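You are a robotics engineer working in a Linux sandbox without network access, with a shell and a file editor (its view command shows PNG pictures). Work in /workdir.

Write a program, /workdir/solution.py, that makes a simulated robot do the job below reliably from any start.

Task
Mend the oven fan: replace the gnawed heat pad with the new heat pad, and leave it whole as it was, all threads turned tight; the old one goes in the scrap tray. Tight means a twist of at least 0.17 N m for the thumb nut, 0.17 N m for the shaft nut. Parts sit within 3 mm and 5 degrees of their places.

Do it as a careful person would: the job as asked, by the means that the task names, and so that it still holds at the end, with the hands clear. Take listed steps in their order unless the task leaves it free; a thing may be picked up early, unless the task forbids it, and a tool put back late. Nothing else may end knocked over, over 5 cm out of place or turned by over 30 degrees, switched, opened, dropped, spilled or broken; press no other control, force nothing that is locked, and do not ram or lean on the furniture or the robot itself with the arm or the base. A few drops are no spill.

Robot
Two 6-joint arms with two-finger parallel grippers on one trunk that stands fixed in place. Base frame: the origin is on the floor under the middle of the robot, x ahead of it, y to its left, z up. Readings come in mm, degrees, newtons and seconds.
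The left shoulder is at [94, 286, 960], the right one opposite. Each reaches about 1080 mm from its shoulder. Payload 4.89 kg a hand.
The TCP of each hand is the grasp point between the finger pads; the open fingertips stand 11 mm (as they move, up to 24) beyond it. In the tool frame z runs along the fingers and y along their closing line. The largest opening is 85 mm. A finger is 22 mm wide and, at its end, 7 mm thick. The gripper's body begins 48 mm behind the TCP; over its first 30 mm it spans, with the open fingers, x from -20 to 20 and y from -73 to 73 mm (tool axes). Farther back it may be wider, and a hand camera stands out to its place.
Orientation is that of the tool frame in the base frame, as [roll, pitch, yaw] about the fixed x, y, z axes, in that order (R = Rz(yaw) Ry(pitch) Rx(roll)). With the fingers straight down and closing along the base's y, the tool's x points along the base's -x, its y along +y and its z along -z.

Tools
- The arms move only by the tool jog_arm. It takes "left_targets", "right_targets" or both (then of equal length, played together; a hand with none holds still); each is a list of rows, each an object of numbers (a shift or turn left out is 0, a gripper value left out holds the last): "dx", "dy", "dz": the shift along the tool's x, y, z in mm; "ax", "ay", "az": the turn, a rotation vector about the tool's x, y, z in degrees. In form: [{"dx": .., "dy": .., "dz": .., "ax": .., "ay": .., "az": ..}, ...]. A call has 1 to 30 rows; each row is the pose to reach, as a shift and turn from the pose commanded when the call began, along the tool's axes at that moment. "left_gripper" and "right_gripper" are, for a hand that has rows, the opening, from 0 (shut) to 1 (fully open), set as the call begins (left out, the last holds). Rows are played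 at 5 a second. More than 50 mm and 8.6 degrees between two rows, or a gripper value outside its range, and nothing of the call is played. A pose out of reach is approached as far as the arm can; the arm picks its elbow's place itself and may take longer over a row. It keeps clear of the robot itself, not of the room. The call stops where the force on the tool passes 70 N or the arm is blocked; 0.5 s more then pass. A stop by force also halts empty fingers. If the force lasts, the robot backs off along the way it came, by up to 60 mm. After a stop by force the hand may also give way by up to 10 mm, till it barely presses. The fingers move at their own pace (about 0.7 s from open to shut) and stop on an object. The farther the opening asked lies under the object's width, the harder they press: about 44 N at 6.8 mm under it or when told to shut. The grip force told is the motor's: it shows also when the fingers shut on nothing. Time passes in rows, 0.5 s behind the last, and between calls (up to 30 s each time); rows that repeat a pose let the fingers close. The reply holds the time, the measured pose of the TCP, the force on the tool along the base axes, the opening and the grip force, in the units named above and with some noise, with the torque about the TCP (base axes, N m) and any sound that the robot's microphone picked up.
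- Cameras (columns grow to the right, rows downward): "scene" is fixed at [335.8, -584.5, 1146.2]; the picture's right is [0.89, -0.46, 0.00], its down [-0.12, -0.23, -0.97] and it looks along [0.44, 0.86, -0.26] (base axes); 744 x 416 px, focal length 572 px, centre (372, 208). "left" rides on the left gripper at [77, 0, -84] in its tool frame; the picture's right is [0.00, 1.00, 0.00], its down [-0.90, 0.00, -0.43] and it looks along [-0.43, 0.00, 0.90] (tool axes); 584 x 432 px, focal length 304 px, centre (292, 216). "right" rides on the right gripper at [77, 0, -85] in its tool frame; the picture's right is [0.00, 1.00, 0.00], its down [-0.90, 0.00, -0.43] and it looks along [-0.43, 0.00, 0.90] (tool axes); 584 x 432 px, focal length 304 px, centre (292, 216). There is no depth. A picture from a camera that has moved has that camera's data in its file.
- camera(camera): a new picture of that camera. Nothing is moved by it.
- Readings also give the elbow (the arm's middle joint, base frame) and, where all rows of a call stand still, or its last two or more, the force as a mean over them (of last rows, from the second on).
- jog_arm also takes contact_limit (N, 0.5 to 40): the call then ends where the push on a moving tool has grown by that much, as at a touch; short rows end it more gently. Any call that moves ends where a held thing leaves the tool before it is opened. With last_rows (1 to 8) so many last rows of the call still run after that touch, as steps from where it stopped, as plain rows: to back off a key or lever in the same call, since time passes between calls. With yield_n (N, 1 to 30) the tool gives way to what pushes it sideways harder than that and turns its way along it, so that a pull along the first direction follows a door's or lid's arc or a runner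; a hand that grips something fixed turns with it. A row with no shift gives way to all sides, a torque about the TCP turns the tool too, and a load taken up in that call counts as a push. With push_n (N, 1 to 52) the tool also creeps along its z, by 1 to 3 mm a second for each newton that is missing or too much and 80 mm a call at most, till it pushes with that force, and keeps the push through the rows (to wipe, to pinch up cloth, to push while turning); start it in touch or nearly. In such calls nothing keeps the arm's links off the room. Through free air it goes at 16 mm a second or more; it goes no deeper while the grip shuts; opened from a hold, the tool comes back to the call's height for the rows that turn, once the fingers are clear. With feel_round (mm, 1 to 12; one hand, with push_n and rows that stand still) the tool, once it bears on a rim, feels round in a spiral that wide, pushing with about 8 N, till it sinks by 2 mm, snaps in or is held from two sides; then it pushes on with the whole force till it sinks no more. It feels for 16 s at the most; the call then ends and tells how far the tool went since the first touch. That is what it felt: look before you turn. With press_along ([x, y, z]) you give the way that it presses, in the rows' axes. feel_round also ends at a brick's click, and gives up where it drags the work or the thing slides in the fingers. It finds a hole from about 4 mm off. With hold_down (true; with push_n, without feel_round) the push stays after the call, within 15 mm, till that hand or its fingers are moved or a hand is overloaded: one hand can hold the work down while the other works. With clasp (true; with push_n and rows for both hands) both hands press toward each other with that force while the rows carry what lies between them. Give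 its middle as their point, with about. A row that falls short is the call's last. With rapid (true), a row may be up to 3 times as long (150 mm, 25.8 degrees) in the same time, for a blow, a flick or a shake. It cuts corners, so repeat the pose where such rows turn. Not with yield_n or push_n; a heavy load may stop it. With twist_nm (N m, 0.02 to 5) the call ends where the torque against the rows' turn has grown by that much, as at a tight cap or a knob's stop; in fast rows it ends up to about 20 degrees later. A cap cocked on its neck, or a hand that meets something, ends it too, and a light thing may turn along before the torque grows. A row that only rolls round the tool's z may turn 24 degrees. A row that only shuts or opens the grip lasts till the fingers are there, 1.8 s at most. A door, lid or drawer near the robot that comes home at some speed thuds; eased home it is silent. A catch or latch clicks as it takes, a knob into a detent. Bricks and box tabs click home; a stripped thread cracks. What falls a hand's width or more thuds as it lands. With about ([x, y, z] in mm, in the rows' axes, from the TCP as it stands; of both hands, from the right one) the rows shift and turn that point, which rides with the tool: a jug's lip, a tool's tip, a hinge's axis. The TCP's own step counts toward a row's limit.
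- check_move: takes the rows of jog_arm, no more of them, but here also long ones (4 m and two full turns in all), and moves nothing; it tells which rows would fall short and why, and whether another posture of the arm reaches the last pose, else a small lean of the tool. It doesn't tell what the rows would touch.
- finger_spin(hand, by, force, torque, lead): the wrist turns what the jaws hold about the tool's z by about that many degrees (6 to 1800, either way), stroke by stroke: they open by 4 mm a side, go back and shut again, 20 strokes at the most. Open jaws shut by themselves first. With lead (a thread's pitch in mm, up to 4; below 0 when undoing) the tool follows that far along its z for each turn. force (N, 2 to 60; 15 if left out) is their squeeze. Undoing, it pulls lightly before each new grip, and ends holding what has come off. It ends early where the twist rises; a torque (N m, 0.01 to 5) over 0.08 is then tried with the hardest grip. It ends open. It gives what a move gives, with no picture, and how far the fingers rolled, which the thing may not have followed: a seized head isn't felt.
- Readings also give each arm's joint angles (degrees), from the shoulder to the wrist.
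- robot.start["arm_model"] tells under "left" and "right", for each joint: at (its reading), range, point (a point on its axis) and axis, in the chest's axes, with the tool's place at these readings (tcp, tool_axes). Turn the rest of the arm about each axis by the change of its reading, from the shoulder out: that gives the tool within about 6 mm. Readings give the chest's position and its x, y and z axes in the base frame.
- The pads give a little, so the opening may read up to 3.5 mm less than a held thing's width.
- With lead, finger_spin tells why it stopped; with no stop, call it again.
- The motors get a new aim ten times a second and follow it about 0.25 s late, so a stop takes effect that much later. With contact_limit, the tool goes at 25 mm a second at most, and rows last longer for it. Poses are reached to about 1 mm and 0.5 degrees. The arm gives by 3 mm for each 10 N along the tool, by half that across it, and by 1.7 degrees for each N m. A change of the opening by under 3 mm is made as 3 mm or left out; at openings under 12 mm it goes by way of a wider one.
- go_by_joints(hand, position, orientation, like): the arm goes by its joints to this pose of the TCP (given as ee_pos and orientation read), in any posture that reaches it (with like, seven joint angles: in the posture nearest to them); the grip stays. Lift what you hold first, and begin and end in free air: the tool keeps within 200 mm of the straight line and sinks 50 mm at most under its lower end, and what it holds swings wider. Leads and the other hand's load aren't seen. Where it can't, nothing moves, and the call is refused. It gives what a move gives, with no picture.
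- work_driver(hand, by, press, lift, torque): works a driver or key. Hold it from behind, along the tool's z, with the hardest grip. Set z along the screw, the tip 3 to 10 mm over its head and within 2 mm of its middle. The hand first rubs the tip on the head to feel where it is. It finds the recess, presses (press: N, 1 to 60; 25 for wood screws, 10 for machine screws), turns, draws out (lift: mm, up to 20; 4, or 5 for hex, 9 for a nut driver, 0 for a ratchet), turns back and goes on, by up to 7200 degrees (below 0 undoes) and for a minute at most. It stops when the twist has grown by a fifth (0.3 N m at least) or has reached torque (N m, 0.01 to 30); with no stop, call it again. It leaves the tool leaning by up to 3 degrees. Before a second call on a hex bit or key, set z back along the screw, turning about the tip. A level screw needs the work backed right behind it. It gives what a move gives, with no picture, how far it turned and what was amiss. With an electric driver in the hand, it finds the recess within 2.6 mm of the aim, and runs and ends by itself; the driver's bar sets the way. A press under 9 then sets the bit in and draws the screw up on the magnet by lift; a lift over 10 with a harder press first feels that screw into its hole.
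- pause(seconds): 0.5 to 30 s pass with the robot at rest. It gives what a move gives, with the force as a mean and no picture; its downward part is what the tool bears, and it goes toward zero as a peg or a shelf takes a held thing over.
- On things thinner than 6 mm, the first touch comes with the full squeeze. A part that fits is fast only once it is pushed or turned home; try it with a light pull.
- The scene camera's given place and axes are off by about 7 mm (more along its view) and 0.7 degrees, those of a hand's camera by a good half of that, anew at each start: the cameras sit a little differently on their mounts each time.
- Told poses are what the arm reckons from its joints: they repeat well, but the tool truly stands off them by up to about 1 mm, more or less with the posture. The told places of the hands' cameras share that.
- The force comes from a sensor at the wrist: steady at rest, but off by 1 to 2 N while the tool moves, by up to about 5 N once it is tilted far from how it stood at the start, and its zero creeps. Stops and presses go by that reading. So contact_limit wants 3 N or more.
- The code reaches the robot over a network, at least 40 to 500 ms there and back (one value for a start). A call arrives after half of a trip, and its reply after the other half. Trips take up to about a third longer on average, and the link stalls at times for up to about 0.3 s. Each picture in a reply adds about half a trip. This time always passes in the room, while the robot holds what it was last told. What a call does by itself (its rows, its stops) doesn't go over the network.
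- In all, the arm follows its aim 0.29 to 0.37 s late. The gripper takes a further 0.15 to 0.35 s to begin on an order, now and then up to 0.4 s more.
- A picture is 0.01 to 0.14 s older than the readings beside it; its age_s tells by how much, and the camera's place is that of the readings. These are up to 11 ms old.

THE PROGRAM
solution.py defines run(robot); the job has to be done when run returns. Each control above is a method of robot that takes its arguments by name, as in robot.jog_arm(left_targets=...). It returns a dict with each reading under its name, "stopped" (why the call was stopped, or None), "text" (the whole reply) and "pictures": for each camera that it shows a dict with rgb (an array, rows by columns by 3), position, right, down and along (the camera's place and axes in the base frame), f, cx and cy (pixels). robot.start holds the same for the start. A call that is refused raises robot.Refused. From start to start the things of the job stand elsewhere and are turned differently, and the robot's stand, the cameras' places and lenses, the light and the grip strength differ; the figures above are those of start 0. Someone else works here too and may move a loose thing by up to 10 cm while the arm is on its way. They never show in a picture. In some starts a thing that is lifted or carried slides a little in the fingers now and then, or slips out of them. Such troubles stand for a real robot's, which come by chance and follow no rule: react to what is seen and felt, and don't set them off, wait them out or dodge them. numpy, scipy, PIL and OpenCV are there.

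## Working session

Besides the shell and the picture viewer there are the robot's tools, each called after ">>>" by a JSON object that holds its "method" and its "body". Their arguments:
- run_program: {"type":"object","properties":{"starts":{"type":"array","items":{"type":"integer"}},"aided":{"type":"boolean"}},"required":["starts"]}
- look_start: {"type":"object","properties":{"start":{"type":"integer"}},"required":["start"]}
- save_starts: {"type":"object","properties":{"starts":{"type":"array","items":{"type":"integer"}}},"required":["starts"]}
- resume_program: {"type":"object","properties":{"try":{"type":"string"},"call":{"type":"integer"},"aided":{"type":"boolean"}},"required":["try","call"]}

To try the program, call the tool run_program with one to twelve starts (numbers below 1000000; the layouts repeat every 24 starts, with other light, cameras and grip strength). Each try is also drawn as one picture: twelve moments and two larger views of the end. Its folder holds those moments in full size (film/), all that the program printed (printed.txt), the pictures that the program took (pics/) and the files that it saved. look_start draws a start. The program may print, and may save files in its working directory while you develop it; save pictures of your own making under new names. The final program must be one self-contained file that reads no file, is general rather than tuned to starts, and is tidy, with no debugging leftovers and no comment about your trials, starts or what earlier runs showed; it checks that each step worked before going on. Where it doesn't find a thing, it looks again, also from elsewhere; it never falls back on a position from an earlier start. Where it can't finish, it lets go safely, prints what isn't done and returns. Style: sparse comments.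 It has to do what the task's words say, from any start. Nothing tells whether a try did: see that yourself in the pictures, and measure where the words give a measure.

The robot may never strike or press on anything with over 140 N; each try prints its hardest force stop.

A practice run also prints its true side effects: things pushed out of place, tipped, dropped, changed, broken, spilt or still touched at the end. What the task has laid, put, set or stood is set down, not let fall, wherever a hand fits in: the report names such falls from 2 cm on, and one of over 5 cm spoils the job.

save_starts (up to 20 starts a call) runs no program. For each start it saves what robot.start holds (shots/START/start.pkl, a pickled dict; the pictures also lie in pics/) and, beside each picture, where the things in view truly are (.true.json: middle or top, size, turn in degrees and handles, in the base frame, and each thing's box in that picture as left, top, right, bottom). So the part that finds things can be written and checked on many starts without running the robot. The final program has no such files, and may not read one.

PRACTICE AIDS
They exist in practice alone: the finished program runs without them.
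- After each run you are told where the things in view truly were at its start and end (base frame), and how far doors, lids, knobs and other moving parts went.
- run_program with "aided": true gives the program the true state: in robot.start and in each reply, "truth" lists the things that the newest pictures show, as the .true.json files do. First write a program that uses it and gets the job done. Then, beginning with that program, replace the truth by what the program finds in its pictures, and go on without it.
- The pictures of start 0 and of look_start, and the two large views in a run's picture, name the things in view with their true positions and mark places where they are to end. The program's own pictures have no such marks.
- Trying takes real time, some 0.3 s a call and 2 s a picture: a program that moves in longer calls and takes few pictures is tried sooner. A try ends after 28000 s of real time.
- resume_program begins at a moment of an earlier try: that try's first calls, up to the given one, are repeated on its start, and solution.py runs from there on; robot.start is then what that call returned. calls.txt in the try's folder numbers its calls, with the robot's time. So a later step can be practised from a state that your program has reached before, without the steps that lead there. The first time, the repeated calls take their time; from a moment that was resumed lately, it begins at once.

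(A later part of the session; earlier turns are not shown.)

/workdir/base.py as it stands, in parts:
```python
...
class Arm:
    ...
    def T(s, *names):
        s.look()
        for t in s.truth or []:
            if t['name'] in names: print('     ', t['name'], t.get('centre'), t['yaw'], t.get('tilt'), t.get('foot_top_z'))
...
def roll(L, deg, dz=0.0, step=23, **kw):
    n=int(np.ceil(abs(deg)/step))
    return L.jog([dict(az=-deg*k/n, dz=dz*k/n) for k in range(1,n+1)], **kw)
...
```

>>> {"method": "run_program", "body": {"starts": [36,37,38,39,40,41,42,43,44,45,46,47], "aided": true}}

```text
start 36: the program ran to its end; ended at 42 s after 25 calls; force stops 0; side effects: none; picture: runs/016_start36/film.png
truly, at the start (base frame, mm): new heat pad middle [753.0, -7.0, 746.0], turned -68.0 degrees; clamp plate middle [868.0, 297.0, 831.0], turned -90.0 degrees; fan impeller middle [868.0, 297.0, 859.0], turned -90.0 degrees; thumb nut middle [868.0, 349.0, 833.0], turned -90.0 degrees; thumb nut middle [868.0, 245.0, 833.0], turned -90.0 degrees; shaft nut middle [868.0, 297.0, 877.0], turned -90.0 degrees; gnawed heat pad middle [868.0, 297.0, 816.0], turned -90.0 degrees; scrap tray top [929.0, 14.0, 744.0], turned -107.0 degrees
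truly, at the end (base frame, mm): new heat pad middle [753.0, -7.0, 746.0], turned -68.0 degrees; clamp plate middle [868.0, 297.0, 831.0], turned -90.0 degrees; fan impeller middle [868.0, 297.0, 859.0], turned -90.0 degrees; thumb nut middle [868.0, 349.0, 833.0], turned -90.0 degrees; thumb nut middle [868.0, 245.0, 833.0], turned -90.0 degrees; shaft nut middle [868.0, 297.0, 877.0], turned -90.0 degrees; gnawed heat pad middle [868.0, 297.0, 816.0], turned -90.0 degrees; scrap tray top [929.0, 14.0, 744.0], turned -107.0 degrees; oven fan leaflet middle [1156.0, 334.0, 873.0], turned -86.0 degrees; scrap tray middle [929.0, 14.0, 752.0], turned -107.0 degrees

start 37: the program ran to its end; ended at 42 s after 25 calls; force stops 0; side effects: none; picture: runs/016_start37/film.png
truly, at the start (base frame, mm): new heat pad middle [756.0, 203.0, 746.0], turned 3.0 degrees; clamp plate middle [868.0, 297.0, 831.0], turned -90.0 degrees; fan impeller middle [868.0, 297.0, 859.0], turned -90.0 degrees; thumb nut middle [868.0, 349.0, 833.0], turned -90.0 degrees; thumb nut middle [868.0, 245.0, 833.0], turned -90.0 degrees; shaft nut middle [868.0, 297.0, 877.0], turned -90.0 degrees; gnawed heat pad middle [868.0, 297.0, 816.0], turned -90.0 degrees; scrap tray top [782.0, 49.0, 744.0], turned -16.0 degrees
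truly, at the end (base frame, mm): new heat pad middle [756.0, 203.0, 746.0], turned 3.0 degrees; clamp plate middle [868.0, 297.0, 831.0], turned -90.0 degrees; fan impeller middle [868.0, 297.0, 859.0], turned -90.0 degrees; thumb nut middle [868.0, 349.0, 833.0], turned -90.0 degrees; thumb nut middle [868.0, 245.0, 833.0], turned -90.0 degrees; shaft nut middle [868.0, 297.0, 877.0], turned -90.0 degrees; gnawed heat pad middle [868.0, 297.0, 816.0], turned -90.0 degrees; scrap tray top [782.0, 49.0, 744.0], turned -16.0 degrees; scrap tray middle [782.0, 49.0, 752.0], turned -16.0 degrees; oven fan leaflet middle [1139.0, 286.0, 873.0], turned -106.0 degrees

start 38: the program ran to its end; ended at 37 s after 25 calls; force stops 0; side effects: none; picture: runs/016_start38/film.png
truly, at the start (base frame, mm): new heat pad middle [748.0, 146.0, 746.0], turned 94.0 degrees; clamp plate middle [818.0, 297.0, 831.0], turned -90.0 degrees; fan impeller middle [818.0, 297.0, 859.0], turned -90.0 degrees; thumb nut middle [818.0, 245.0, 833.0], turned -90.0 degrees; shaft nut middle [818.0, 297.0, 877.0], turned -90.0 degrees; gnawed heat pad middle [818.0, 297.0, 816.0], turned -90.0 degrees; scrap tray top [871.0, 67.0, 744.0], turned -90.0 degrees
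truly, at the end (base frame, mm): new heat pad middle [748.0, 146.0, 746.0], turned 94.0 degrees; clamp plate middle [818.0, 297.0, 831.0], turned -90.0 degrees; fan impeller middle [818.0, 297.0, 859.0], turned -90.0 degrees; thumb nut middle [818.0, 349.0, 833.0], turned -90.0 degrees; thumb nut middle [818.0, 245.0, 833.0], turned -90.0 degrees; shaft nut middle [818.0, 297.0, 877.0], turned -90.0 degrees; gnawed heat pad middle [818.0, 297.0, 816.0], turned -90.0 degrees; scrap tray top [871.0, 67.0, 744.0], turned -90.0 degrees; scrap tray middle [871.0, 67.0, 752.0], turned -90.0 degrees; oven fan leaflet middle [1062.0, 201.0, 873.0], turned -92.0 degrees

start 39: the program ran to its end; ended at 32 s after 25 calls; force stops 0; side effects: none; picture: runs/016_start39/film.png
truly, at the start (base frame, mm): new heat pad middle [726.0, 142.0, 746.0], turned -127.0 degrees; clamp plate middle [818.0, 247.0, 831.0], turned -90.0 degrees; fan impeller middle [818.0, 247.0, 859.0], turned -90.0 degrees; thumb nut middle [818.0, 195.0, 833.0], turned -90.0 degrees; shaft nut middle [818.0, 247.0, 877.0], turned -90.0 degrees; gnawed heat pad middle [818.0, 247.0, 816.0], turned -90.0 degrees; scrap tray top [917.0, -23.0, 744.0], turned -58.0 degrees
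truly, at the end (base frame, mm): new heat pad middle [726.0, 142.0, 746.0], turned -127.0 degrees; clamp plate middle [818.0, 247.0, 831.0], turned -90.0 degrees; fan impeller middle [818.0, 247.0, 859.0], turned -90.0 degrees; thumb nut middle [818.0, 299.0, 833.0], turned -90.0 degrees; thumb nut middle [818.0, 195.0, 833.0], turned -90.0 degrees; shaft nut middle [818.0, 247.0, 877.0], turned -90.0 degrees; gnawed heat pad middle [818.0, 247.0, 816.0], turned -90.0 degrees; scrap tray top [917.0, -23.0, 744.0], turned -58.0 degrees

start 40: the program ran to its end; ended at 33 s after 25 calls; force stops 0; side effects: none; picture: runs/016_start40/film.png
truly, at the start (base frame, mm): new heat pad middle [704.0, 316.0, 746.0], turned 88.0 degrees; clamp plate middle [818.0, 347.0, 831.0], turned -90.0 degrees; fan impeller middle [818.0, 347.0, 859.0], turned -90.0 degrees; thumb nut middle [818.0, 295.0, 833.0], turned -90.0 degrees; shaft nut middle [818.0, 347.0, 877.0], turned -90.0 degrees; gnawed heat pad middle [818.0, 347.0, 816.0], turned -90.0 degrees; scrap tray top [750.0, 67.0, 744.0], turned 142.0 degrees
truly, at the end (base frame, mm): new heat pad middle [704.0, 316.0, 746.0], turned 88.0 degrees; clamp plate middle [818.0, 347.0, 831.0], turned -90.0 degrees; fan impeller middle [818.0, 347.0, 859.0], turned -90.0 degrees; thumb nut middle [818.0, 399.0, 833.0], turned -90.0 degrees; thumb nut middle [818.0, 295.0, 833.0], turned -90.0 degrees; shaft nut middle [818.0, 347.0, 877.0], turned -90.0 degrees; gnawed heat pad middle [818.0, 347.0, 816.0], turned -90.0 degrees; scrap tray top [750.0, 67.0, 744.0], turned 142.0 degrees; scrap tray middle [750.0, 67.0, 752.0], turned 142.0 degrees; oven fan leaflet middle [1050.0,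 231.0, 873.0], turned -95.0 degrees

start 41: the program ran to its end; ended at 34 s after 25 calls; force stops 0; side effects: none; picture: runs/016_start41/film.png
truly, at the start (base frame, mm): new heat pad middle [712.0, 283.0, 746.0], turned 135.0 degrees; clamp plate middle [818.0, 347.0, 831.0], turned -90.0 degrees; fan impeller middle [818.0, 347.0, 859.0], turned -90.0 degrees; thumb nut middle [818.0, 399.0, 833.0], turned -90.0 degrees; thumb nut middle [818.0, 295.0, 833.0], turned -90.0 degrees; shaft nut middle [818.0, 347.0, 877.0], turned -90.0 degrees; gnawed heat pad middle [818.0, 347.0, 816.0], turned -90.0 degrees; scrap tray top [748.0, 69.0, 744.0], turned -88.0 degrees; scrap tray middle [748.0, 69.0, 752.0], turned -88.0 degrees
truly, at the end (base frame, mm): new heat pad middle [712.0, 283.0, 746.0], turned 135.0 degrees; clamp plate middle [818.0, 347.0, 831.0], turned -90.0 degrees; fan impeller middle [818.0, 347.0, 859.0], turned -90.0 degrees; thumb nut middle [818.0, 399.0, 833.0], turned -90.0 degrees; thumb nut middle [818.0, 295.0, 833.0], turned -90.0 degrees; shaft nut middle [818.0, 347.0, 877.0], turned -90.0 degrees; gnawed heat pad middle [818.0, 347.0, 816.0], turned -90.0 degrees; scrap tray top [748.0, 69.0, 744.0], turned -88.0 degrees; scrap tray middle [748.0, 69.0, 752.0], turned -88.0 degrees; oven fan leaflet middle [1070.0, 283.0, 873.0], turned -75.0 degrees

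start 42: the program ran to its end; ended at 33 s after 25 calls; force stops 0; side effects: none; picture: runs/016_start42/film.png
truly, at the start (base frame, mm): new heat pad middle [756.0, 77.0, 746.0], turned -109.0 degrees; clamp plate middle [868.0, 247.0, 831.0], turned -90.0 degrees; fan impeller middle [868.0, 247.0, 859.0], turned -90.0 degrees; thumb nut middle [868.0, 299.0, 833.0], turned -90.0 degrees; thumb nut middle [868.0, 195.0, 833.0], turned -90.0 degrees; shaft nut middle [868.0, 247.0, 877.0], turned -90.0 degrees; gnawed heat pad middle [868.0, 247.0, 816.0], turned -90.0 degrees; scrap tray top [931.0, -8.0, 744.0], turned -64.0 degrees
truly, at the end (base frame, mm): new heat pad middle [756.0, 77.0, 746.0], turned -109.0 degrees; clamp plate middle [868.0, 247.0, 831.0], turned -90.0 degrees; fan impeller middle [868.0, 247.0, 859.0], turned -90.0 degrees; thumb nut middle [868.0, 299.0, 833.0], turned -90.0 degrees; thumb nut middle [868.0, 195.0, 833.0], turned -90.0 degrees; shaft nut middle [868.0, 247.0, 877.0], turned -90.0 degrees; gnawed heat pad middle [868.0, 247.0, 816.0], turned -90.0 degrees; scrap tray top [931.0, -8.0, 744.0], turned -64.0 degrees; scrap tray middle [931.0, -8.0, 752.0], turned -64.0 degrees

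start 43: the program ran to its end; ended at 31 s after 25 calls; force stops 0; side effects: none; picture: runs/016_start43/film.png
truly, at the start (base frame, mm): new heat pad middle [796.0, 186.0, 746.0], turned 44.0 degrees; clamp plate middle [918.0, 347.0, 831.0], turned -90.0 degrees; fan impeller middle [918.0, 347.0, 859.0], turned -90.0 degrees; thumb nut middle [918.0, 399.0, 833.0], turned -90.0 degrees; thumb nut middle [918.0, 295.0, 833.0], turned -90.0 degrees; shaft nut middle [918.0, 347.0, 877.0], turned -90.0 degrees; gnawed heat pad middle [918.0, 347.0, 816.0], turned -90.0 degrees; scrap tray top [992.0, 116.0, 744.0], turned -65.0 degrees
truly, at the end (base frame, mm): new heat pad middle [796.0, 186.0, 746.0], turned 44.0 degrees; clamp plate middle [918.0, 347.0, 831.0], turned -90.0 degrees; fan impeller middle [918.0, 347.0, 859.0], turned -90.0 degrees; thumb nut middle [918.0, 399.0, 833.0], turned -90.0 degrees; thumb nut middle [918.0, 295.0, 833.0], turned -90.0 degrees; shaft nut middle [918.0, 347.0, 877.0], turned -90.0 degrees; gnawed heat pad middle [918.0, 347.0, 816.0], turned -90.0 degrees; scrap tray top [992.0, 116.0, 744.0], turned -65.0 degrees; oven fan leaflet middle [1151.0, 474.0, 873.0], turned -87.0 degrees; scrap tray middle [992.0, 116.0, 752.0], turned -65.0 degrees

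start 44: the program ran to its end; ended at 33 s after 25 calls; force stops 0; side effects: none; picture: runs/016_start44/film.png
truly, at the start (base frame, mm): new heat pad middle [697.0, 169.0, 746.0], turned 64.0 degrees; clamp plate middle [818.0, 247.0, 831.0], turned -90.0 degrees; fan impeller middle [818.0, 247.0, 859.0], turned -90.0 degrees; thumb nut middle [818.0, 299.0, 833.0], turned -90.0 degrees; thumb nut middle [818.0, 195.0, 833.0], turned -90.0 degrees; shaft nut middle [818.0, 247.0, 877.0], turned -90.0 degrees; gnawed heat pad middle [818.0, 247.0, 816.0], turned -90.0 degrees; scrap tray top [888.0, -18.0, 744.0], turned -97.0 degrees
truly, at the end (base frame, mm): new heat pad middle [697.0, 169.0, 746.0], turned 64.0 degrees; clamp plate middle [818.0, 247.0, 831.0], turned -90.0 degrees; fan impeller middle [818.0, 247.0, 859.0], turned -90.0 degrees; thumb nut middle [818.0, 299.0, 833.0], turned -90.0 degrees; shaft nut middle [818.0, 247.0, 877.0], turned -90.0 degrees; gnawed heat pad middle [818.0, 247.0, 816.0], turned -90.0 degrees; scrap tray top [888.0, -18.0, 744.0], turned -97.0 degrees; oven fan leaflet middle [1100.0, 253.0, 873.0], turned -95.0 degrees; scrap tray middle [888.0, -18.0, 752.0], turned -97.0 degrees

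start 45: the program ran to its end; ended at 35 s after 25 calls; force stops 0; side effects: none; picture: runs/016_start45/film.png
truly, at the start (base frame, mm): new heat pad middle [723.0, 145.0, 746.0], turned -164.0 degrees; clamp plate middle [818.0, 347.0, 831.0], turned -90.0 degrees; fan impeller middle [818.0, 347.0, 859.0], turned -90.0 degrees; thumb nut middle [818.0, 295.0, 833.0], turned -90.0 degrees; shaft nut middle [818.0, 347.0, 877.0], turned -90.0 degrees; gnawed heat pad middle [818.0, 347.0, 816.0], turned -90.0 degrees; scrap tray top [899.0, 122.0, 744.0], turned -75.0 degrees
truly, at the end (base frame, mm): new heat pad middle [723.0, 145.0, 746.0], turned -164.0 degrees; clamp plate middle [818.0, 347.0, 831.0], turned -90.0 degrees; fan impeller middle [818.0, 347.0, 859.0], turned -90.0 degrees; thumb nut middle [818.0, 399.0, 833.0], turned -90.0 degrees; shaft nut middle [818.0, 347.0, 877.0], turned -90.0 degrees; gnawed heat pad middle [818.0, 347.0, 816.0], turned -90.0 degrees; scrap tray top [899.0, 122.0, 744.0], turned -75.0 degrees; scrap tray middle [899.0, 122.0, 752.0], turned -75.0 degrees

start 46: the program ran to its end; ended at 37 s after 25 calls; force stops 0; side effects: none; picture: runs/016_start46/film.png
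truly, at the start (base frame, mm): new heat pad middle [725.0, 18.0, 746.0], turned 101.0 degrees; clamp plate middle [818.0, 297.0, 831.0], turned -90.0 degrees; fan impeller middle [818.0, 297.0, 859.0], turned -90.0 degrees; thumb nut middle [818.0, 349.0, 833.0], turned -90.0 degrees; thumb nut middle [818.0, 245.0, 833.0], turned -90.0 degrees; shaft nut middle [818.0, 297.0, 877.0], turned -90.0 degrees; gnawed heat pad middle [818.0, 297.0, 816.0], turned -90.0 degrees; scrap tray top [906.0, 80.0, 744.0], turned -94.0 degrees
truly, at the end (base frame, mm): new heat pad middle [725.0, 18.0, 746.0], turned 101.0 degrees; clamp plate middle [818.0, 297.0, 831.0], turned -90.0 degrees; fan impeller middle [818.0, 297.0, 859.0], turned -90.0 degrees; thumb nut middle [818.0, 349.0, 833.0], turned -90.0 degrees; shaft nut middle [818.0, 297.0, 877.0], turned -90.0 degrees; gnawed heat pad middle [818.0, 297.0, 816.0], turned -90.0 degrees; scrap tray top [906.0, 80.0, 744.0], turned -94.0 degrees; scrap tray middle [906.0, 80.0, 752.0], turned -94.0 degrees; oven fan leaflet middle [1091.0, 422.0, 873.0], turned -107.0 degrees

start 47: the program ran to its end; ended at 33 s after 25 calls; force stops 0; side effects: none; picture: runs/016_start47/film.png
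truly, at the start (base frame, mm): new heat pad middle [763.0, 271.0, 746.0], turned 139.0 degrees; clamp plate middle [868.0, 297.0, 831.0], turned -90.0 degrees; fan impeller middle [868.0, 297.0, 859.0], turned -90.0 degrees; thumb nut middle [868.0, 349.0, 833.0], turned -90.0 degrees; thumb nut middle [868.0, 245.0, 833.0], turned -90.0 degrees; shaft nut middle [868.0, 297.0, 877.0], turned -90.0 degrees; gnawed heat pad middle [868.0, 297.0, 816.0], turned -90.0 degrees; scrap tray top [823.0, 41.0, 744.0], turned -34.0 degrees
truly, at the end (base frame, mm): new heat pad middle [763.0, 271.0, 746.0], turned 139.0 degrees; clamp plate middle [868.0, 297.0, 831.0], turned -90.0 degrees; fan impeller middle [868.0, 297.0, 859.0], turned -90.0 degrees; thumb nut middle [868.0, 349.0, 833.0], turned -90.0 degrees; thumb nut middle [868.0, 245.0, 833.0], turned -90.0 degrees; shaft nut middle [868.0, 297.0, 877.0], turned -90.0 degrees; gnawed heat pad middle [868.0, 297.0, 816.0], turned -90.0 degrees; scrap tray top [823.0, 41.0, 744.0], turned -34.0 degrees; scrap tray middle [823.0, 41.0, 752.0], turned -34.0 degrees; oven fan leaflet middle [1135.0, 333.0, 873.0], turned -86.0 degrees
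```

View /workdir/m.png

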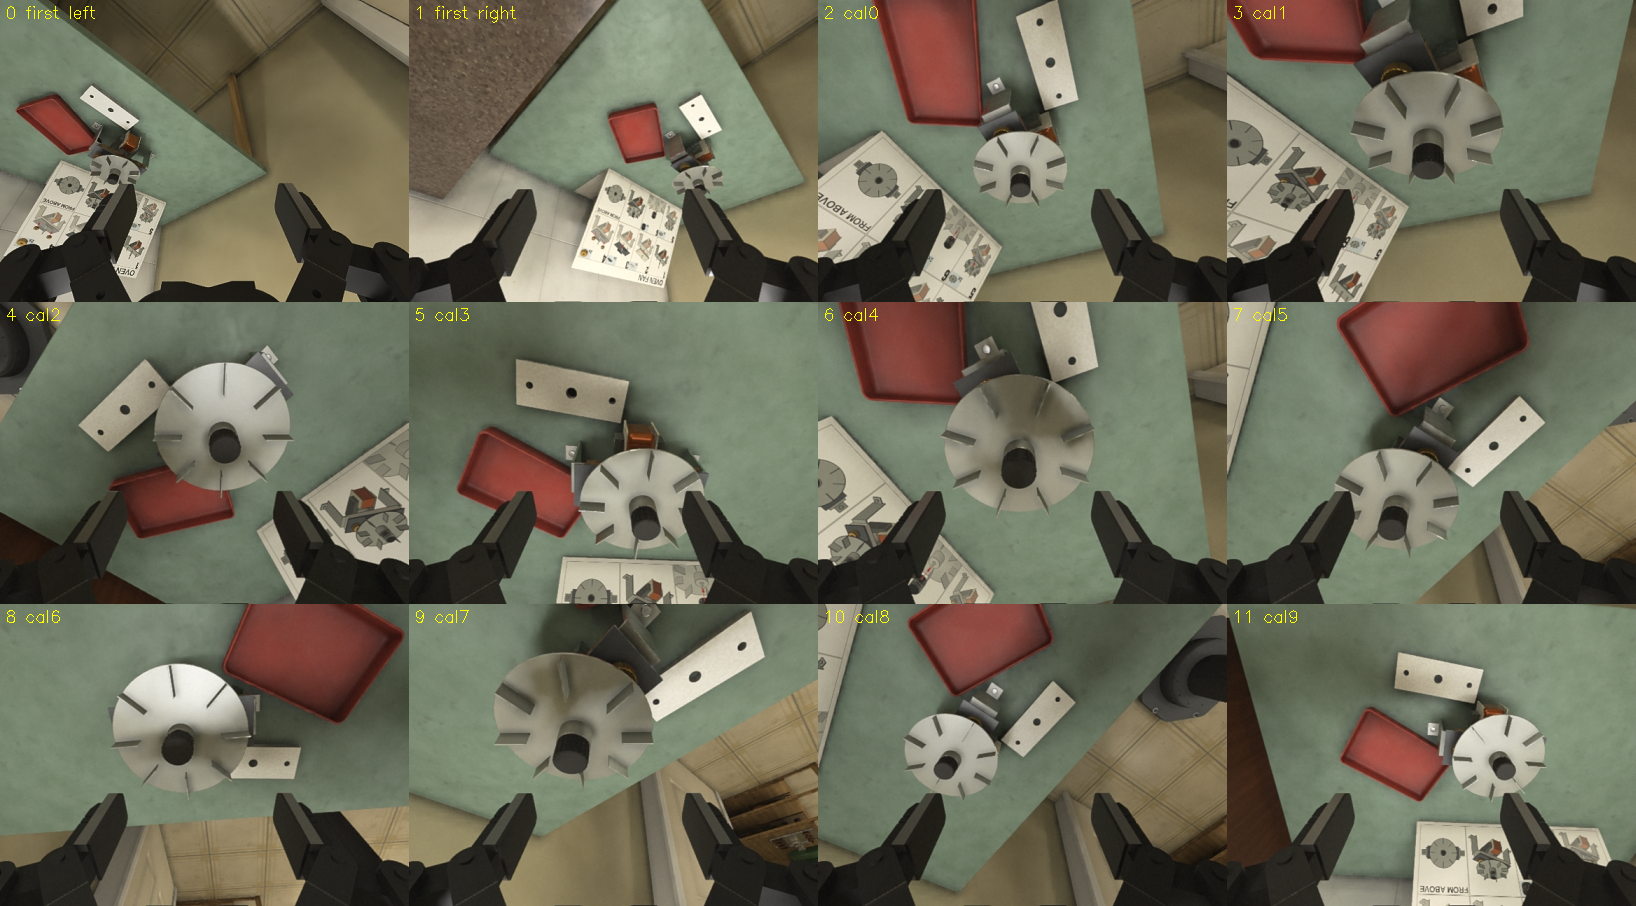

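```bash
cd /workdir; python - <<'E'
import pickle,numpy as np,glob
from scipy.spatial.transform import Rotation as Rot
np.set_printoptions(suppress=True,precision=1,linewidth=200)
for d in sorted(glob.glob('runs/01[56]*/shots.pkl')):
    sh=pickle.load(open(d,'rb')); o=d[5:16]
    for s in sh[:2]:
        pic=s['pic']; A=np.array([pic['right'],pic['down'],pic['along']]).T
        o+=f" | {s['R'].T@(pic['position']-s['p'])} {s['R'].T@pic['along']*100} f={pic['f']} {pic['cx']} {pic['rgb'].shape}"
    print(o)
E
python - <<'E'
import pickle,numpy as np,glob,cv2
ims=[]
for d in sorted(glob.glob('/workdir/runs/01[56]*/shots.pkl')):
    sh=pickle.load(open(d,'rb')); im=cv2.resize(sh[0]['pic']['rgb'][:,:,::-1],None,fx=.6,fy=.6,interpolation=cv2.INTER_AREA); cv2.putText(im,d[-12:-10],(5,18),0,0.55,(0,255,255),1); ims.append(im)
while len(ims)%5: ims.append(ims[0]*0)
cv2.imwrite('/workdir/m.png',np.vstack([np.hstack(ims[i:i+5]) for i in range(0,len(ims),5)]))
E
```

```text
015_start26 | [ 76.8   0.7 -84.3] [-43.1   0.   90.2] f=304.2 292.0 (432, 584, 3) | [ 78.1  -0.3 -83.8] [-43.1   0.1  90.2] f=304.2 292.0 (432, 584, 3)
015_start27 | [ 77.1   0.4 -81.9] [-43.2   0.2  90.2] f=304.2 292.0 (432, 584, 3) | [ 76.8  -1.1 -83.3] [-43.1   0.1  90.2] f=304.2 292.0 (432, 584, 3)
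015_start28 | [ 76.6   1.2 -83.9] [-43.2  -0.2  90.2] f=304.2 292.0 (432, 584, 3) | [ 78.1  -0.3 -83.9] [-43.3  -0.1  90.1] f=304.2 292.0 (432, 584, 3)
015_start29 | [ 76.1   0.1 -83.7] [-42.9   0.   90.4] f=304.2 292.0 (432, 584, 3) | [ 78.3   1.1 -83.6] [-42.9   0.1  90.3] f=304.2 292.0 (432, 584, 3)
015_start30 | [ 77.8   0.1 -84.4] [-43.1  -0.   90.3] f=304.2 292.0 (432, 584, 3) | [ 76.6  -0.7 -83.2] [-43.2  -0.1  90.2] f=304.2 292.0 (432, 584, 3)
015_start31 | [ 77.6   1.2 -84.4] [-43.1  -0.   90.3] f=304.2 292.0 (432, 584, 3) | [ 77.6  -0.4 -83.4] [-43.1  -0.1  90.3] f=304.2 292.0 (432, 584, 3)
015_start32 | [ 78.1   0.5 -83.9] [-43.1  -0.   90.2] f=304.2 292.0 (432, 584, 3) | [ 77.9  -0.7 -83.4] [-43.1  -0.   90.2] f=304.2 292.0 (432, 584, 3)
015_start33 | [ 77.8   0.7 -84.5] [-43.1   0.   90.2] f=304.2 292.0 (432, 584, 3) | [ 77.6  -0.9 -83.9] [-43.2  -0.1  90.2] f=304.2 292.0 (432, 584, 3)
015_start35 | [ 76.5  -0.3 -83.5] [-43.   -0.1  90.3] f=304.2 292.0 (432, 584, 3) | [ 78.1   1.  -83.5] [-43.1   0.   90.2] f=304.2 292.0 (432, 584, 3)
016_start36 | [ 77.9   0.4 -84.8] [-43.1   0.   90.2] f=304.2 292.0 (432, 584, 3) | [ 77.3  -1.  -83.3] [-42.9  -0.1  90.3] f=304.2 292.0 (432, 584, 3)
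016_start37 | [ 77.5  -1.1 -84.3] [-43.1  -0.2  90.2] f=304.2 292.0 (432, 584, 3) | [ 76.5   0.4 -82.8] [-43.   -0.1  90.3] f=304.2 292.0 (432, 584, 3)
016_start38 | [ 77.3   0.1 -84.4] [-43.    0.1  90.3] f=304.2 292.0 (432, 584, 3) | [ 77.7  -0.6 -83.9] [-43.2   0.2  90.2] f=304.2 292.0 (432, 584, 3)
016_start39 | [ 77.   -0.3 -84.4] [-43.1   0.1  90.2] f=304.2 292.0 (432, 584, 3) | [ 77.1   0.7 -83.3] [-43.1   0.1  90.2] f=304.2 292.0 (432, 584, 3)
016_start40 | [ 77.3   0.3 -84.8] [-43.   -0.   90.3] f=304.2 292.0 (432, 584, 3) | [ 77.8  -0.8 -84.2] [-43.2   0.2  90.2] f=304.2 292.0 (432, 584, 3)
016_start41 | [ 76.5   0.4 -84.1] [-43.1  -0.1  90.2] f=304.2 292.0 (432, 584, 3) | [ 78.1   0.5 -84.5] [-43.1  -0.2  90.2] f=304.2 292.0 (432, 584, 3)
016_start42 | [ 77.8  -0.1 -84.6] [-43.2  -0.1  90.2] f=304.2 292.0 (432, 584, 3) | [ 77.   -0.4 -83.5] [-43.2  -0.1  90.2] f=304.2 292.0 (432, 584, 3)
016_start43 | [ 76.6   0.4 -84.2] [-42.9   0.1  90.3] f=304.2 292.0 (432, 584, 3) | [ 77.8   0.2 -83.6] [-43.   -0.1  90.3] f=304.2 292.0 (432, 584, 3)
016_start44 | [ 76.8  -0.8 -83.9] [-43.1   0.1  90.2] f=304.2 292.0 (432, 584, 3) | [ 77.    0.9 -83.9] [-43.1   0.1  90.2] f=304.2 292.0 (432, 584, 3)
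016_start45 | [ 77.8   0.4 -84.4] [-43.    0.2  90.3] f=304.2 292.0 (432, 584, 3) | [ 78.1  -0.6 -83.8] [-42.9   0.1  90.3] f=304.2 292.0 (432, 584, 3)
016_start46 | [ 77.6  -0.8 -83.7] [-43.1  -0.   90.2] f=304.2 292.0 (432, 584, 3) | [ 76.3   0.4 -83.1] [-43.2   0.1  90.2] f=304.2 292.0 (432, 584, 3)
016_start47 | [ 77.8   1.  -84. ] [-43.1  -0.1  90.2] f=304.2 292.0 (432, 584, 3) | [ 77.3  -0.9 -83.7] [-43.2  -0.2  90.2] f=304.2 292.0 (432, 584, 3)
```

View /workdir/m.png

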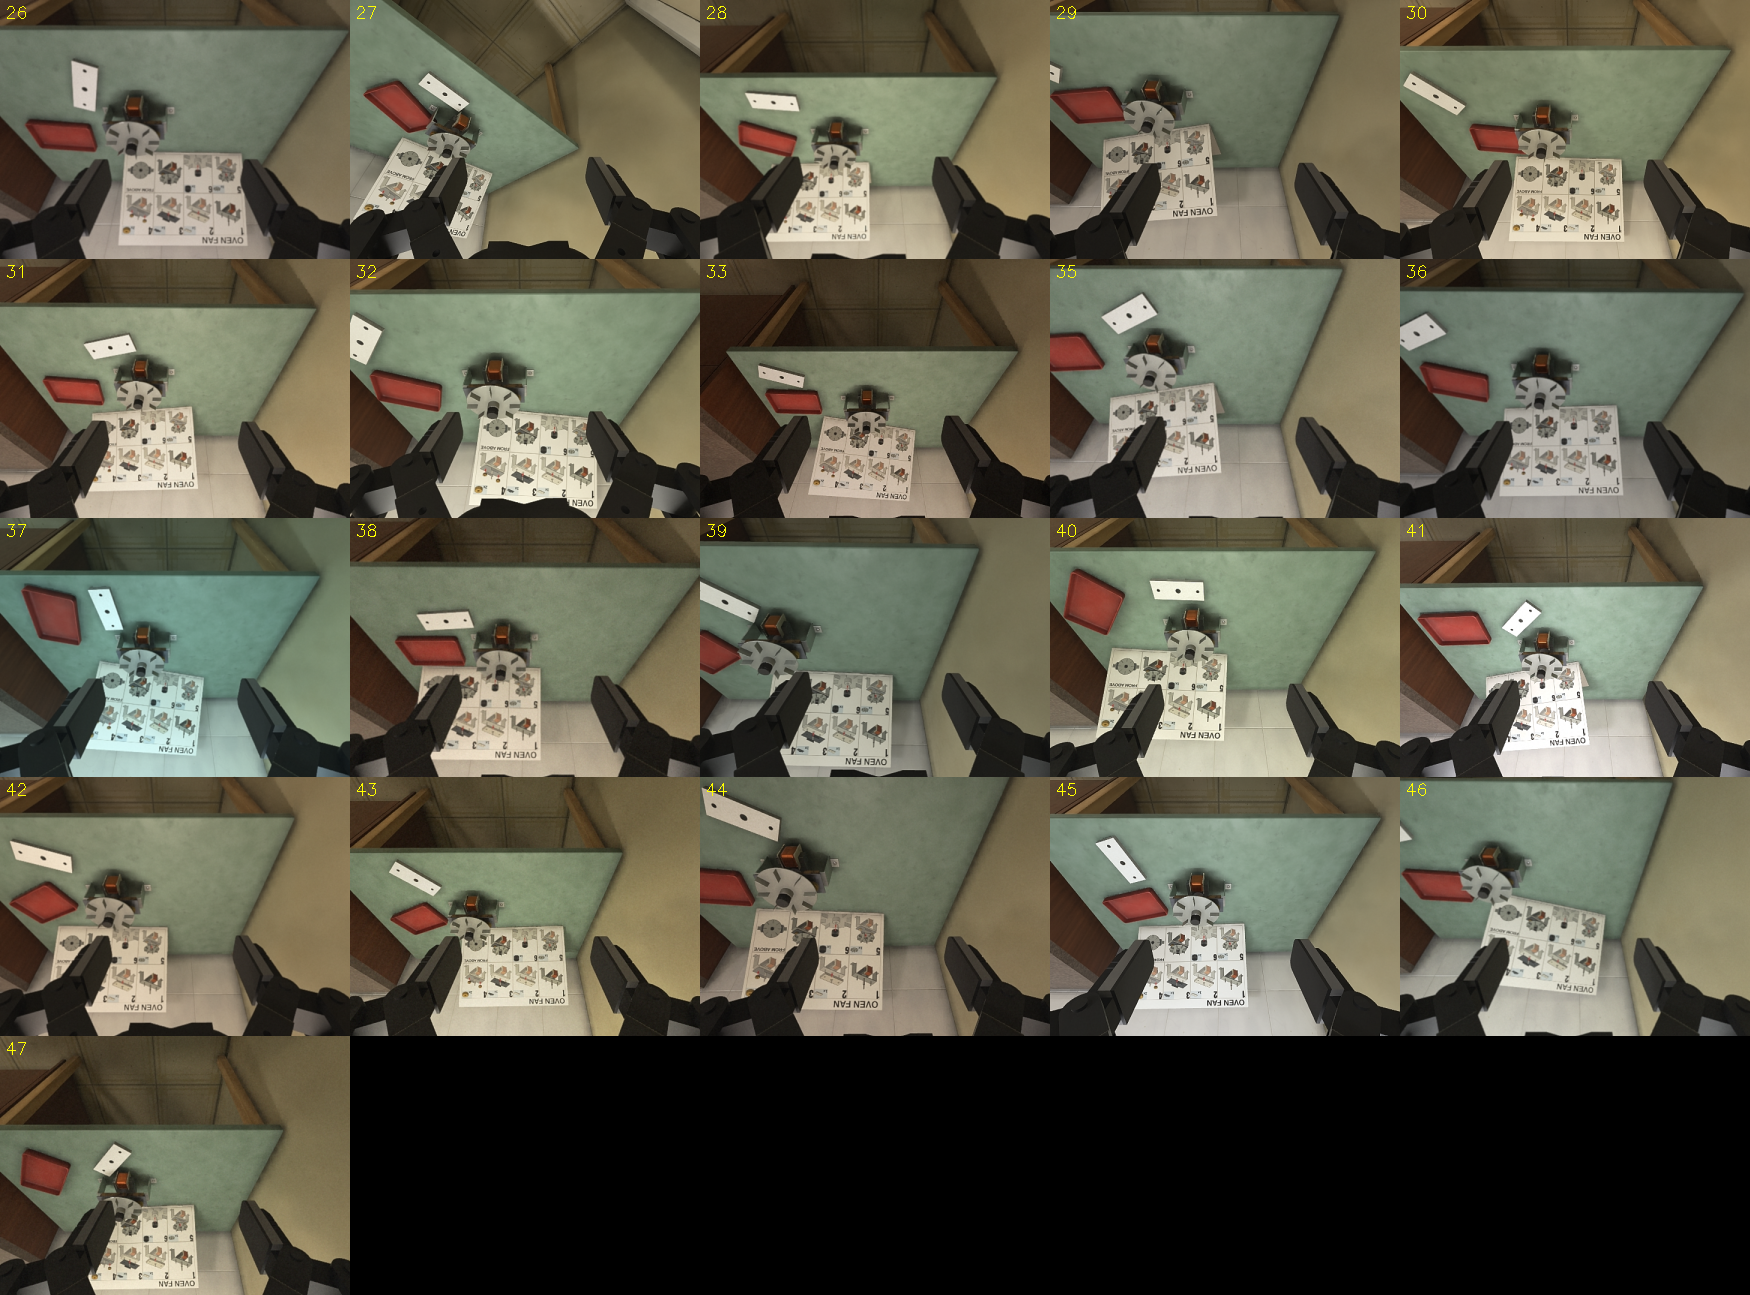

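```bash
mkdir -p /workdir/src; cd /workdir; cat > src/a_geometry.py <<'E'
"""Replace the heat pad of the oven fan. Lengths are in mm, angles in degrees."""
import cv2
import numpy as np
from scipy.spatial.transform import Rotation

UP = np.array([0.0, 0.0, 1.0])


class Unfinished(Exception):
    pass


# Geometry

def frame(x=0.0, y=0.0, z=0.0, yaw=0.0, pitch=0.0, roll=0.0):
    pose = np.eye(4)
    pose[:3, :3] = Rotation.from_euler('xyz', [roll, pitch, yaw], degrees=True).as_matrix()
    pose[:3, 3] = x, y, z
    return pose


def twist(step):
    """The pose of a shift followed by a rotation vector."""
    pose = frame(*step[:3])
    pose[:3, :3] = Rotation.from_rotvec(step[3:], degrees=True).as_matrix()
    return pose


def untwist(pose):
    return np.r_[pose[:3, 3], Rotation.from_matrix(pose[:3, :3]).as_rotvec(degrees=True)]


def pointing_down(x=0.0, y=0.0, z=0.0, yaw=0.0, tilt=0.0):
    return frame(x, y, z, yaw, 180 - tilt)


def apply(pose, points):
    return points @ pose[:3, :3].T + pose[:3, 3]


def raised(pose, by):
    return frame(z=by) @ pose


def yaw_of(pose):
    return np.degrees(np.arctan2(-pose[0, 1], pose[1, 1]))


def lean_of(pose):
    return np.degrees(np.arccos(min(1.0, abs(pose[2, 2]))))


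def apart(a, b):
    return np.hypot(*(a[:2, 3] - b[:2, 3]))


def wrap(angle, period=360):
    return (angle + period / 2) % period - period / 2


inverse = np.linalg.inv


def circle(radius, x=0.0):
    angles = np.linspace(0, 2 * np.pi, int(np.clip(3.5 * radius, 16, 96)), endpoint=False)
    return np.c_[x + radius * np.cos(angles), radius * np.sin(angles)]


def rectangle(length, width, x=0.0, y=0.0, yaw=0.0):
    corners = np.array([[1, 1], [-1, 1], [-1, -1], [1, -1]]) * [length / 2, width / 2] + [x, y]
    return corners @ frame(yaw=yaw)[:2, :2].T


def at_height(outline, z):
    return np.c_[outline, np.full(len(outline), float(z))]


class Shape:
    """Convex prisms (outline, low, high) and flat marks (outline, height) such as holes."""

    def __init__(self, prisms, marks=()):
        self.prisms, self.marks = list(prisms), list(marks)
        self.planes, self.corners, lines = [], [], []
        for outline, low, high in self.prisms:
            sides = np.roll(outline, -1, 0) - outline
            normals = np.c_[sides[:, 1], -sides[:, 0]] / np.hypot(*sides.T)[:, None]
            walls = np.c_[at_height(normals, 0), -(normals * outline).sum(1)]
            self.planes.append(np.vstack([walls, [0, 0, 1, -high], [0, 0, -1, low]]))
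            self.corners.append(np.vstack([at_height(outline, low), at_height(outline, high)]))
            if len(outline) == 4:
                lines += zip(at_height(outline, low), at_height(outline, high))
        loops = [(o, z) for o, low, high in self.prisms for z in (low, high)] + self.marks
        for outline, z in loops:
            lines += zip(at_height(outline, z), at_height(np.roll(outline, -1, 0), z))
        self.samples = self.sample(lines)

    @staticmethod
    def sample(lines):
        samples = [np.zeros((0, 6))]
        for start, end in lines:
            length = np.linalg.norm(end - start)
            if length > 1.0:
                count = max(1, round(length / 3.5))
                points = start + np.outer((np.arange(count) + 0.5) / count, end - start)
                samples.append(np.c_[points, np.tile((end - start) / length, (count, 1))])
        return np.vstack(samples)

    def under(self, other, x=0.0, z=0.0):
        """This shape with another one standing on it."""
        return Shape(self.prisms + [(o + [x, 0], a + z, b + z) for o, a, b in other.prisms],
                     self.marks + [(o + [x, 0], a + z) for o, a in other.marks])

    def hides(self, points, eye):
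        hidden = np.zeros(len(points), bool)
        for planes in self.planes:
            height = points @ planes[:, :3].T + planes[:, 3] + 0.25
            rate = (eye - points) @ planes[:, :3].T + 1e-9
            enter = np.where(rate < 0, -height / rate, 0).max(1)
            leave = np.where(rate > 0, -height / rate, 1).min(1)
            hidden |= enter < leave
        return hidden

    def edges(self, eye):
        """Points and tangents of the edges that show from the eye."""
        flanks = []
        for (outline, low, high), planes in zip(self.prisms, self.planes):
            if len(outline) > 4:
                facing = planes[:-2, :3] @ eye + planes[:-2, 3] > 0
                rim = outline[facing != np.roll(facing, 1)]
                flanks += zip(at_height(rim, low), at_height(rim, high))
        samples = np.vstack([self.samples, self.sample(flanks)])
        samples = samples[~self.hides(samples[:, :3], eye)]
        return samples[:, :3], samples[:, 3:]

    def distance(self, points):
        return np.min([(points @ p[:, :3].T + p[:, 3]).max(1) for p in self.planes], axis=0)

E
cat > src/b_parts.py <<'E'

# The parts, each with its origin in the middle of its underside

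STUD = 52.0
STUD_TOP, SHAFT_TOP = 99.0, 140.0


def bores(middle, outer, *heights):
    return [(circle(r, x), z) for x, r in ((-STUD, outer), (0, middle), (STUD, outer)) for z in heights]


PAD = Shape([(rectangle(136, 54), 0, 13)], bores(6.7, 4.5, 13))
PLATE = Shape([(rectangle(148, 56), 0, 3)] + [(rectangle(56, 2, y=y), 3, 16) for y in (-27, 27)],
              bores(6.5, 4.2, 3))
THUMB_NUT = Shape([(circle(12.5), 4, 14), (circle(7), 0, 4)], [(circle(3.4), 14), (circle(3.4), 0)])
IMPELLER = Shape([(circle(63.5), 0, 2), (circle(13.5), 2, 18)]
                 + [(rectangle(26, 1.5, x=51, yaw=a), 2, 16) for a in range(0, 360, 45)],
                 [(circle(3.6), 18)])
SHAFT_NUT = Shape([(circle(12.5), 0, 19)])
TRAY = Shape([(rectangle(180, 120), 0, 25)])
ROTOR = IMPELLER.under(SHAFT_NUT, z=18)

E
cat > src/c_vision.py <<'E'

# Vision

def fingertip(width):
    """How far the fingertips stand beyond the TCP."""
    return np.sqrt(57.15 ** 2 - (width / 2 - 5.3) ** 2) - 32.6


def finger_hulls(width):
    inner, tip = width / 2, fingertip(width)
    pad = [(11.5, inner - 0.3, tip + 0.5), (11.5, inner + 8.5, tip + 0.5),
           (11.5, inner - 0.3, tip - 39), (11.5, inner + 8.5, tip - 39)]
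    back = [(9, inner + 7, tip - 3), (9, inner + 13, tip - 6), (14, inner + 7, tip - 42), (14, inner + 21, tip - 42)]
    links = [(20, inner + 1, tip - 39), (20, inner + 22, tip - 35), (20, inner + 38, tip - 54),
             (20, 5, -78), (20, 75, -70)]
    return [np.array([(sx * x, sy * y, z) for x, y, z in hull for sx in (-1, 1)])
            for hull in (pad, back, links) for sy in (-1, 1)]


class View:
    """A picture from a hand camera. The mount corrects the camera's told pose."""

    def __init__(self, picture, tool, width, mount):
        self.told = np.eye(4)
        self.told[:3] = np.array([picture[key] for key in ('right', 'down', 'along', 'position')]).T
        self.focal = picture['f']
        self.centre = np.array([picture['cx'], picture['cy']]) - 0.5
        self.tool, self.width = tool, width
        self.image = cv2.GaussianBlur(picture['rgb'].astype(np.float32), (0, 0), 0.7)
        self.set_mount(mount)

    def set_mount(self, mount):
        self.camera = self.told @ mount
        self.clear = np.ones(self.image.shape[:2], np.float32)
        self.cover(finger_hulls(self.width), self.tool)

    def cover(self, hulls, pose):
        for hull in hulls:
            outline = cv2.convexHull(self.project(apply(pose, hull)).round().astype(np.int32))
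            cv2.fillConvexPoly(self.clear, outline, 0)
            cv2.polylines(self.clear, [outline], True, 0, 4)

    def project(self, points):
        local = apply(inverse(self.camera), points)
        return local[..., :2] / np.maximum(local[..., 2:], 5.0) * self.focal + self.centre

    @staticmethod
    def read(image, pixels):
        return cv2.remap(image, pixels.astype(np.float32), None, cv2.INTER_LINEAR)

    def match_edges(self, shape, pose, blur):
        """Per visible edge point: its offset to a picture edge, a weight, and the offset's derivatives."""
        to_camera = inverse(self.camera) @ pose
        points, tangents = shape.edges(inverse(to_camera)[:3, 3])
        pixels = self.project(apply(pose, points))
        along = self.project(apply(pose, points + tangents)) - pixels
        keep = (self.read(self.clear, pixels[None])[0] > 0.99) & (np.hypot(*along.T) > 0.1)
        keep &= (abs(pixels - self.centre) < self.centre - 4).all(1)
        if not keep.any():
            return np.zeros(0), np.zeros(0), np.zeros((0, 12))
        points, pixels, along = points[keep], pixels[keep], along[keep]
        along /= np.hypot(*along.T)[:, None]
        across = np.c_[-along[:, 1], along[:, 0]]
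        reach = np.ceil(2.5 * blur + 2)
        steps = np.arange(-reach, reach + 0.1, 0.5)
        lines = pixels[:, None] + steps[None, :, None] * across[:, None]
        profile = sum(self.read(self.image, lines + k * along[:, None]) for k in (-1, 0, 1)) / 3
        slope = np.sqrt(((profile[:, 2:] - profile[:, :-2]) ** 2).mean(2))
        slope *= self.read(self.clear, lines[:, 1:-1]) > 0.99
        before, here, after = slope[:, :-2], slope[:, 1:-1], slope[:, 2:]
        offsets = steps[2:-2] + 0.25 * (before - after) / np.minimum(before - 2 * here + after, -1e-6)
        strength = np.where((here >= before) & (here > after), here ** 2 / (here ** 2 + 5.0 ** 2), 0)
        weights = strength * np.exp(-0.5 * (offsets / blur) ** 2)
        best = np.arange(len(points)), weights.argmax(1)
        local = apply(to_camera, points)
        push = np.c_[across, -(across * local[:, :2]).sum(1) / local[:, 2]] * self.focal / local[:, 2:]
        own = push @ to_camera[:3, :3]
        rates = np.c_[own, np.radians(np.cross(points, own)), -push, -np.radians(np.cross(local, push))]
        return np.clip(offsets[best], -reach, reach), weights[best], rates


FLAT = (30, 30, 0, 0, 0, 30)
LEVEL = (30, 30, 30, 0, 0, 30)


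def fit(views, shape, pose, slack=FLAT, reach=6.0, calibrate=False):
    """Move the shape onto the pictures' edges, as far as the slack of each of its six motions allows.

    Returns its pose, the share of its edges that were found, and the cameras' mount.
    """
    slack = np.r_[slack, np.array([3, 3, 3, 0.4, 0.4, 0.4]) * calibrate]
    free = slack > 0
    mount = inverse(views[0].told) @ views[0].camera
    moved = np.r_[np.zeros(6), untwist(mount)]
    for blur in np.r_[np.geomspace(reach, 0.8, 9), 0.8, 0.8]:
        matches = [view.match_edges(shape, pose, blur) for view in views]
        offsets, weights, rates = (np.concatenate(column) for column in zip(*matches))
        rates, stiffness = rates[:, free], (blur / slack[free]) ** 2
        step = np.zeros(12)
        step[free] = np.linalg.solve(rates.T * weights @ rates + np.diag(stiffness),
                                     rates.T @ (weights * offsets) - stiffness * moved[free])
        moved += step
        pose = pose @ twist(step[:6])
        if calibrate:
            mount = mount @ twist(step[6:])
            for view in views:
                view.set_mount(mount)
    return pose, weights.sum() / max(len(weights), 40), mount

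E
cat > dv.py <<'E'
import pickle,glob,sys,time
import numpy as np,cv2
np.set_printoptions(suppress=True,precision=2,linewidth=220)
import os
exec(''.join(open(f).read() for f in sorted(glob.glob('/workdir/src/[a-e]_*.py'))))
M0=twist(np.array([-2.81,-2.5,-1.88,-.04,-.15,-.05]))
def load(run): return pickle.load(open(glob.glob(f'/workdir/runs/{run}*/shots.pkl')[0],'rb'))
def mkview(s,mount=np.eye(4)):
    T=np.eye(4); T[:3,:3]=s['R']; T[:3,3]=s['p']
    return View(s['pic'],T,s['w'],mount)
def draw(view,items=(),k=2,crop=None,mask=True,text=''):
    im=cv2.resize(view.image[:,:,::-1],None,fx=k,fy=k,interpolation=cv2.INTER_CUBIC)
    im=np.ascontiguousarray(np.clip((np.clip(im,0,255)/255)**0.7*255,0,255).astype('uint8'))
    if mask:
        cs,_=cv2.findContours(cv2.resize((view.clear<0.5).astype('uint8'),None,fx=k,fy=k,interpolation=cv2.INTER_NEAREST),cv2.RETR_LIST,cv2.CHAIN_APPROX_NONE); cv2.drawContours(im,cs,-1,(255,128,0),1)
    allp=[]
    for shape,pose in items:
        pts,_=shape.edges(apply(inverse(pose),view.camera[:3,3]))
        uv=(view.project(apply(pose,pts))+0.5)*k-0.5; allp.append(uv)
        for u in uv: cv2.circle(im,tuple(int(round(np.clip(x,-9999,9999)*16)) for x in u),14,(0,0,255),-1,cv2.LINE_AA,4)
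    if crop:
        c=(np.vstack(allp).min(0)+np.vstack(allp).max(0))/2 if allp else np.array(im.shape[1::-1])/2
        im=cv2.getRectSubPix(im,crop,tuple(map(float,np.round(c)+0.5*(1-np.array(crop)%2))))
    cv2.putText(im,text,(5,16),0,0.5,(0,255,255),1)
    return im
def sheet(ims,cols,name='/workdir/m.png'):
    ims=list(ims)
    while len(ims)%cols: ims.append(ims[0]*0)
    cv2.imwrite(name,np.vstack([np.hstack(ims[i:i+cols]) for i in range(0,len(ims),cols)]))
E
cat > t1.py <<'E'
from dv import *
for d in sorted(glob.glob('runs/01[56]*/shots.pkl')):
    sh=pickle.load(open(d,'rb')); t=[t for s in sh for t in s['truth'] if t['name']=='fan impeller'][0]
    true=frame(*t['centre'][:2],850,t['yaw'])
    vs=[mkview(s) for s in sh[2:]]
    t0=time.time()
    p,q,m=fit(vs,ROTOR,true@frame(2,-2,3,2),LEVEL,10,True)
    p,q,m=fit(vs,ROTOR,p,LEVEL,2,True)
    r=np.concatenate([v.match_edges(ROTOR,p,0.8)[0][v.match_edges(ROTOR,p,0.8)[1]>0.3] for v in vs])
    print(d[5:16],untwist(inverse(true)@p),round(q,2),untwist(m),round(r.std(),2),round(time.time()-t0,1))
sheet([draw(v,[(ROTOR,p)],3,(600,600)) for v in vs[1:7]],3)
E
python t1.py
```

```text
015_start26 [ 0.1   0.36 -0.19  0.    0.    0.06] 0.59 [-0.65  2.02  0.76 -0.    0.05 -0.1 ] 0.53 1.3
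015_start27 [ 0.29  1.64 -0.83  0.    0.   -0.03] 0.64 [ 2.04 -0.36 -2.89 -0.03  0.11  0.16] 0.5 1.3
015_start28 [ 0.34 -0.3  -0.99  0.    0.   -0.02] 0.62 [ 5.5   4.48  0.88  0.46 -0.2  -0.09] 0.54 1.3
015_start29 [-0.26  0.71 -0.92  0.    0.   -0.1 ] 0.66 [-1.42  0.17  5.69 -0.06 -0.04  0.21] 0.51 1.2
015_start30 [-0.21 -0.66 -0.6   0.    0.   -0.13] 0.72 [-1.74  2.02  4.    0.03  0.11  0.27] 0.49 1.3
015_start31 [-0.15 -0.05  0.06  0.    0.    0.11] 0.66 [ 1.14  0.79  0.65  0.21 -0.17 -0.43] 0.53 1.4
015_start32 [-0.56 -0.13 -1.81  0.    0.   -0.05] 0.71 [ 0.55  4.83 -3.93 -0.21  0.03  0.25] 0.5 1.4
015_start33 [-0.77 -0.54 -1.57  0.    0.   -0.28] 0.67 [ 0.63  3.41  2.6   0.15 -0.41  0.29] 0.55 1.4
015_start35 [ 0.35  1.07 -0.74  0.    0.   -0.01] 0.64 [-3.    2.16  1.95 -0.17 -0.27 -0.21] 0.52 1.3
016_start36 [ 0.1  -0.63 -0.39  0.    0.    0.02] 0.62 [-2.51  0.58  2.25  0.04  0.15 -0.25] 0.54 1.4
016_start37 [ 0.93 -0.47 -1.21  0.    0.    0.05] 0.65 [ 1.91  1.19  3.84 -0.32  0.24 -0.12] 0.52 1.3
016_start38 [-0.68 -0.35 -0.66  0.    0.   -0.05] 0.63 [-0.89  2.13  1.34 -0.37 -0.04 -0.21] 0.53 1.1
016_start39 [-0.41  0.35 -0.58  0.    0.   -0.1 ] 0.67 [-1.46  4.73  1.87 -0.04  0.02 -0.46] 0.5 1.1
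016_start40 [-0.45 -0.35 -1.08  0.    0.    0.02] 0.71 [-0.2  -2.98 -5.86  0.3   0.13  0.27] 0.51 1.2
016_start41 [ 0.55  0.74 -0.43  0.    0.    0.06] 0.72 [-2.63 -0.05 -3.11  0.46 -0.96 -0.2 ] 0.49 1.2
016_start42 [-0.17 -0.25 -0.24  0.    0.    0.11] 0.64 [ 1.33  2.1  -7.32  0.42  0.3  -0.03] 0.5 1.2
016_start43 [-0.5  -0.04 -1.66  0.    0.   -0.05] 0.71 [-0.62  1.42  0.51 -0.29  0.02  0.13] 0.5 1.2
016_start44 [ 0.54  0.45 -1.02  0.    0.    0.06] 0.68 [-3.86  0.33 -1.9  -0.2  -0.1   0.56] 0.5 1.2
016_start45 [-1.18 -0.89 -1.91  0.    0.   -0.1 ] 0.71 [ 1.21  0.74  8.21 -0.02  0.33  0.23] 0.52 1.2
016_start46 [ 1.14  0.25  0.08  0.    0.   -0.05] 0.63 [ 1.71  0.58 -3.76  0.15  0.27 -0.17] 0.52 1.2
016_start47 [-0.88 -0.32 -0.81  0.    0.    0.  ] 0.68 [-0.97 -2.   -4.55  0.09 -0.04  0.04] 0.51 1.2
```

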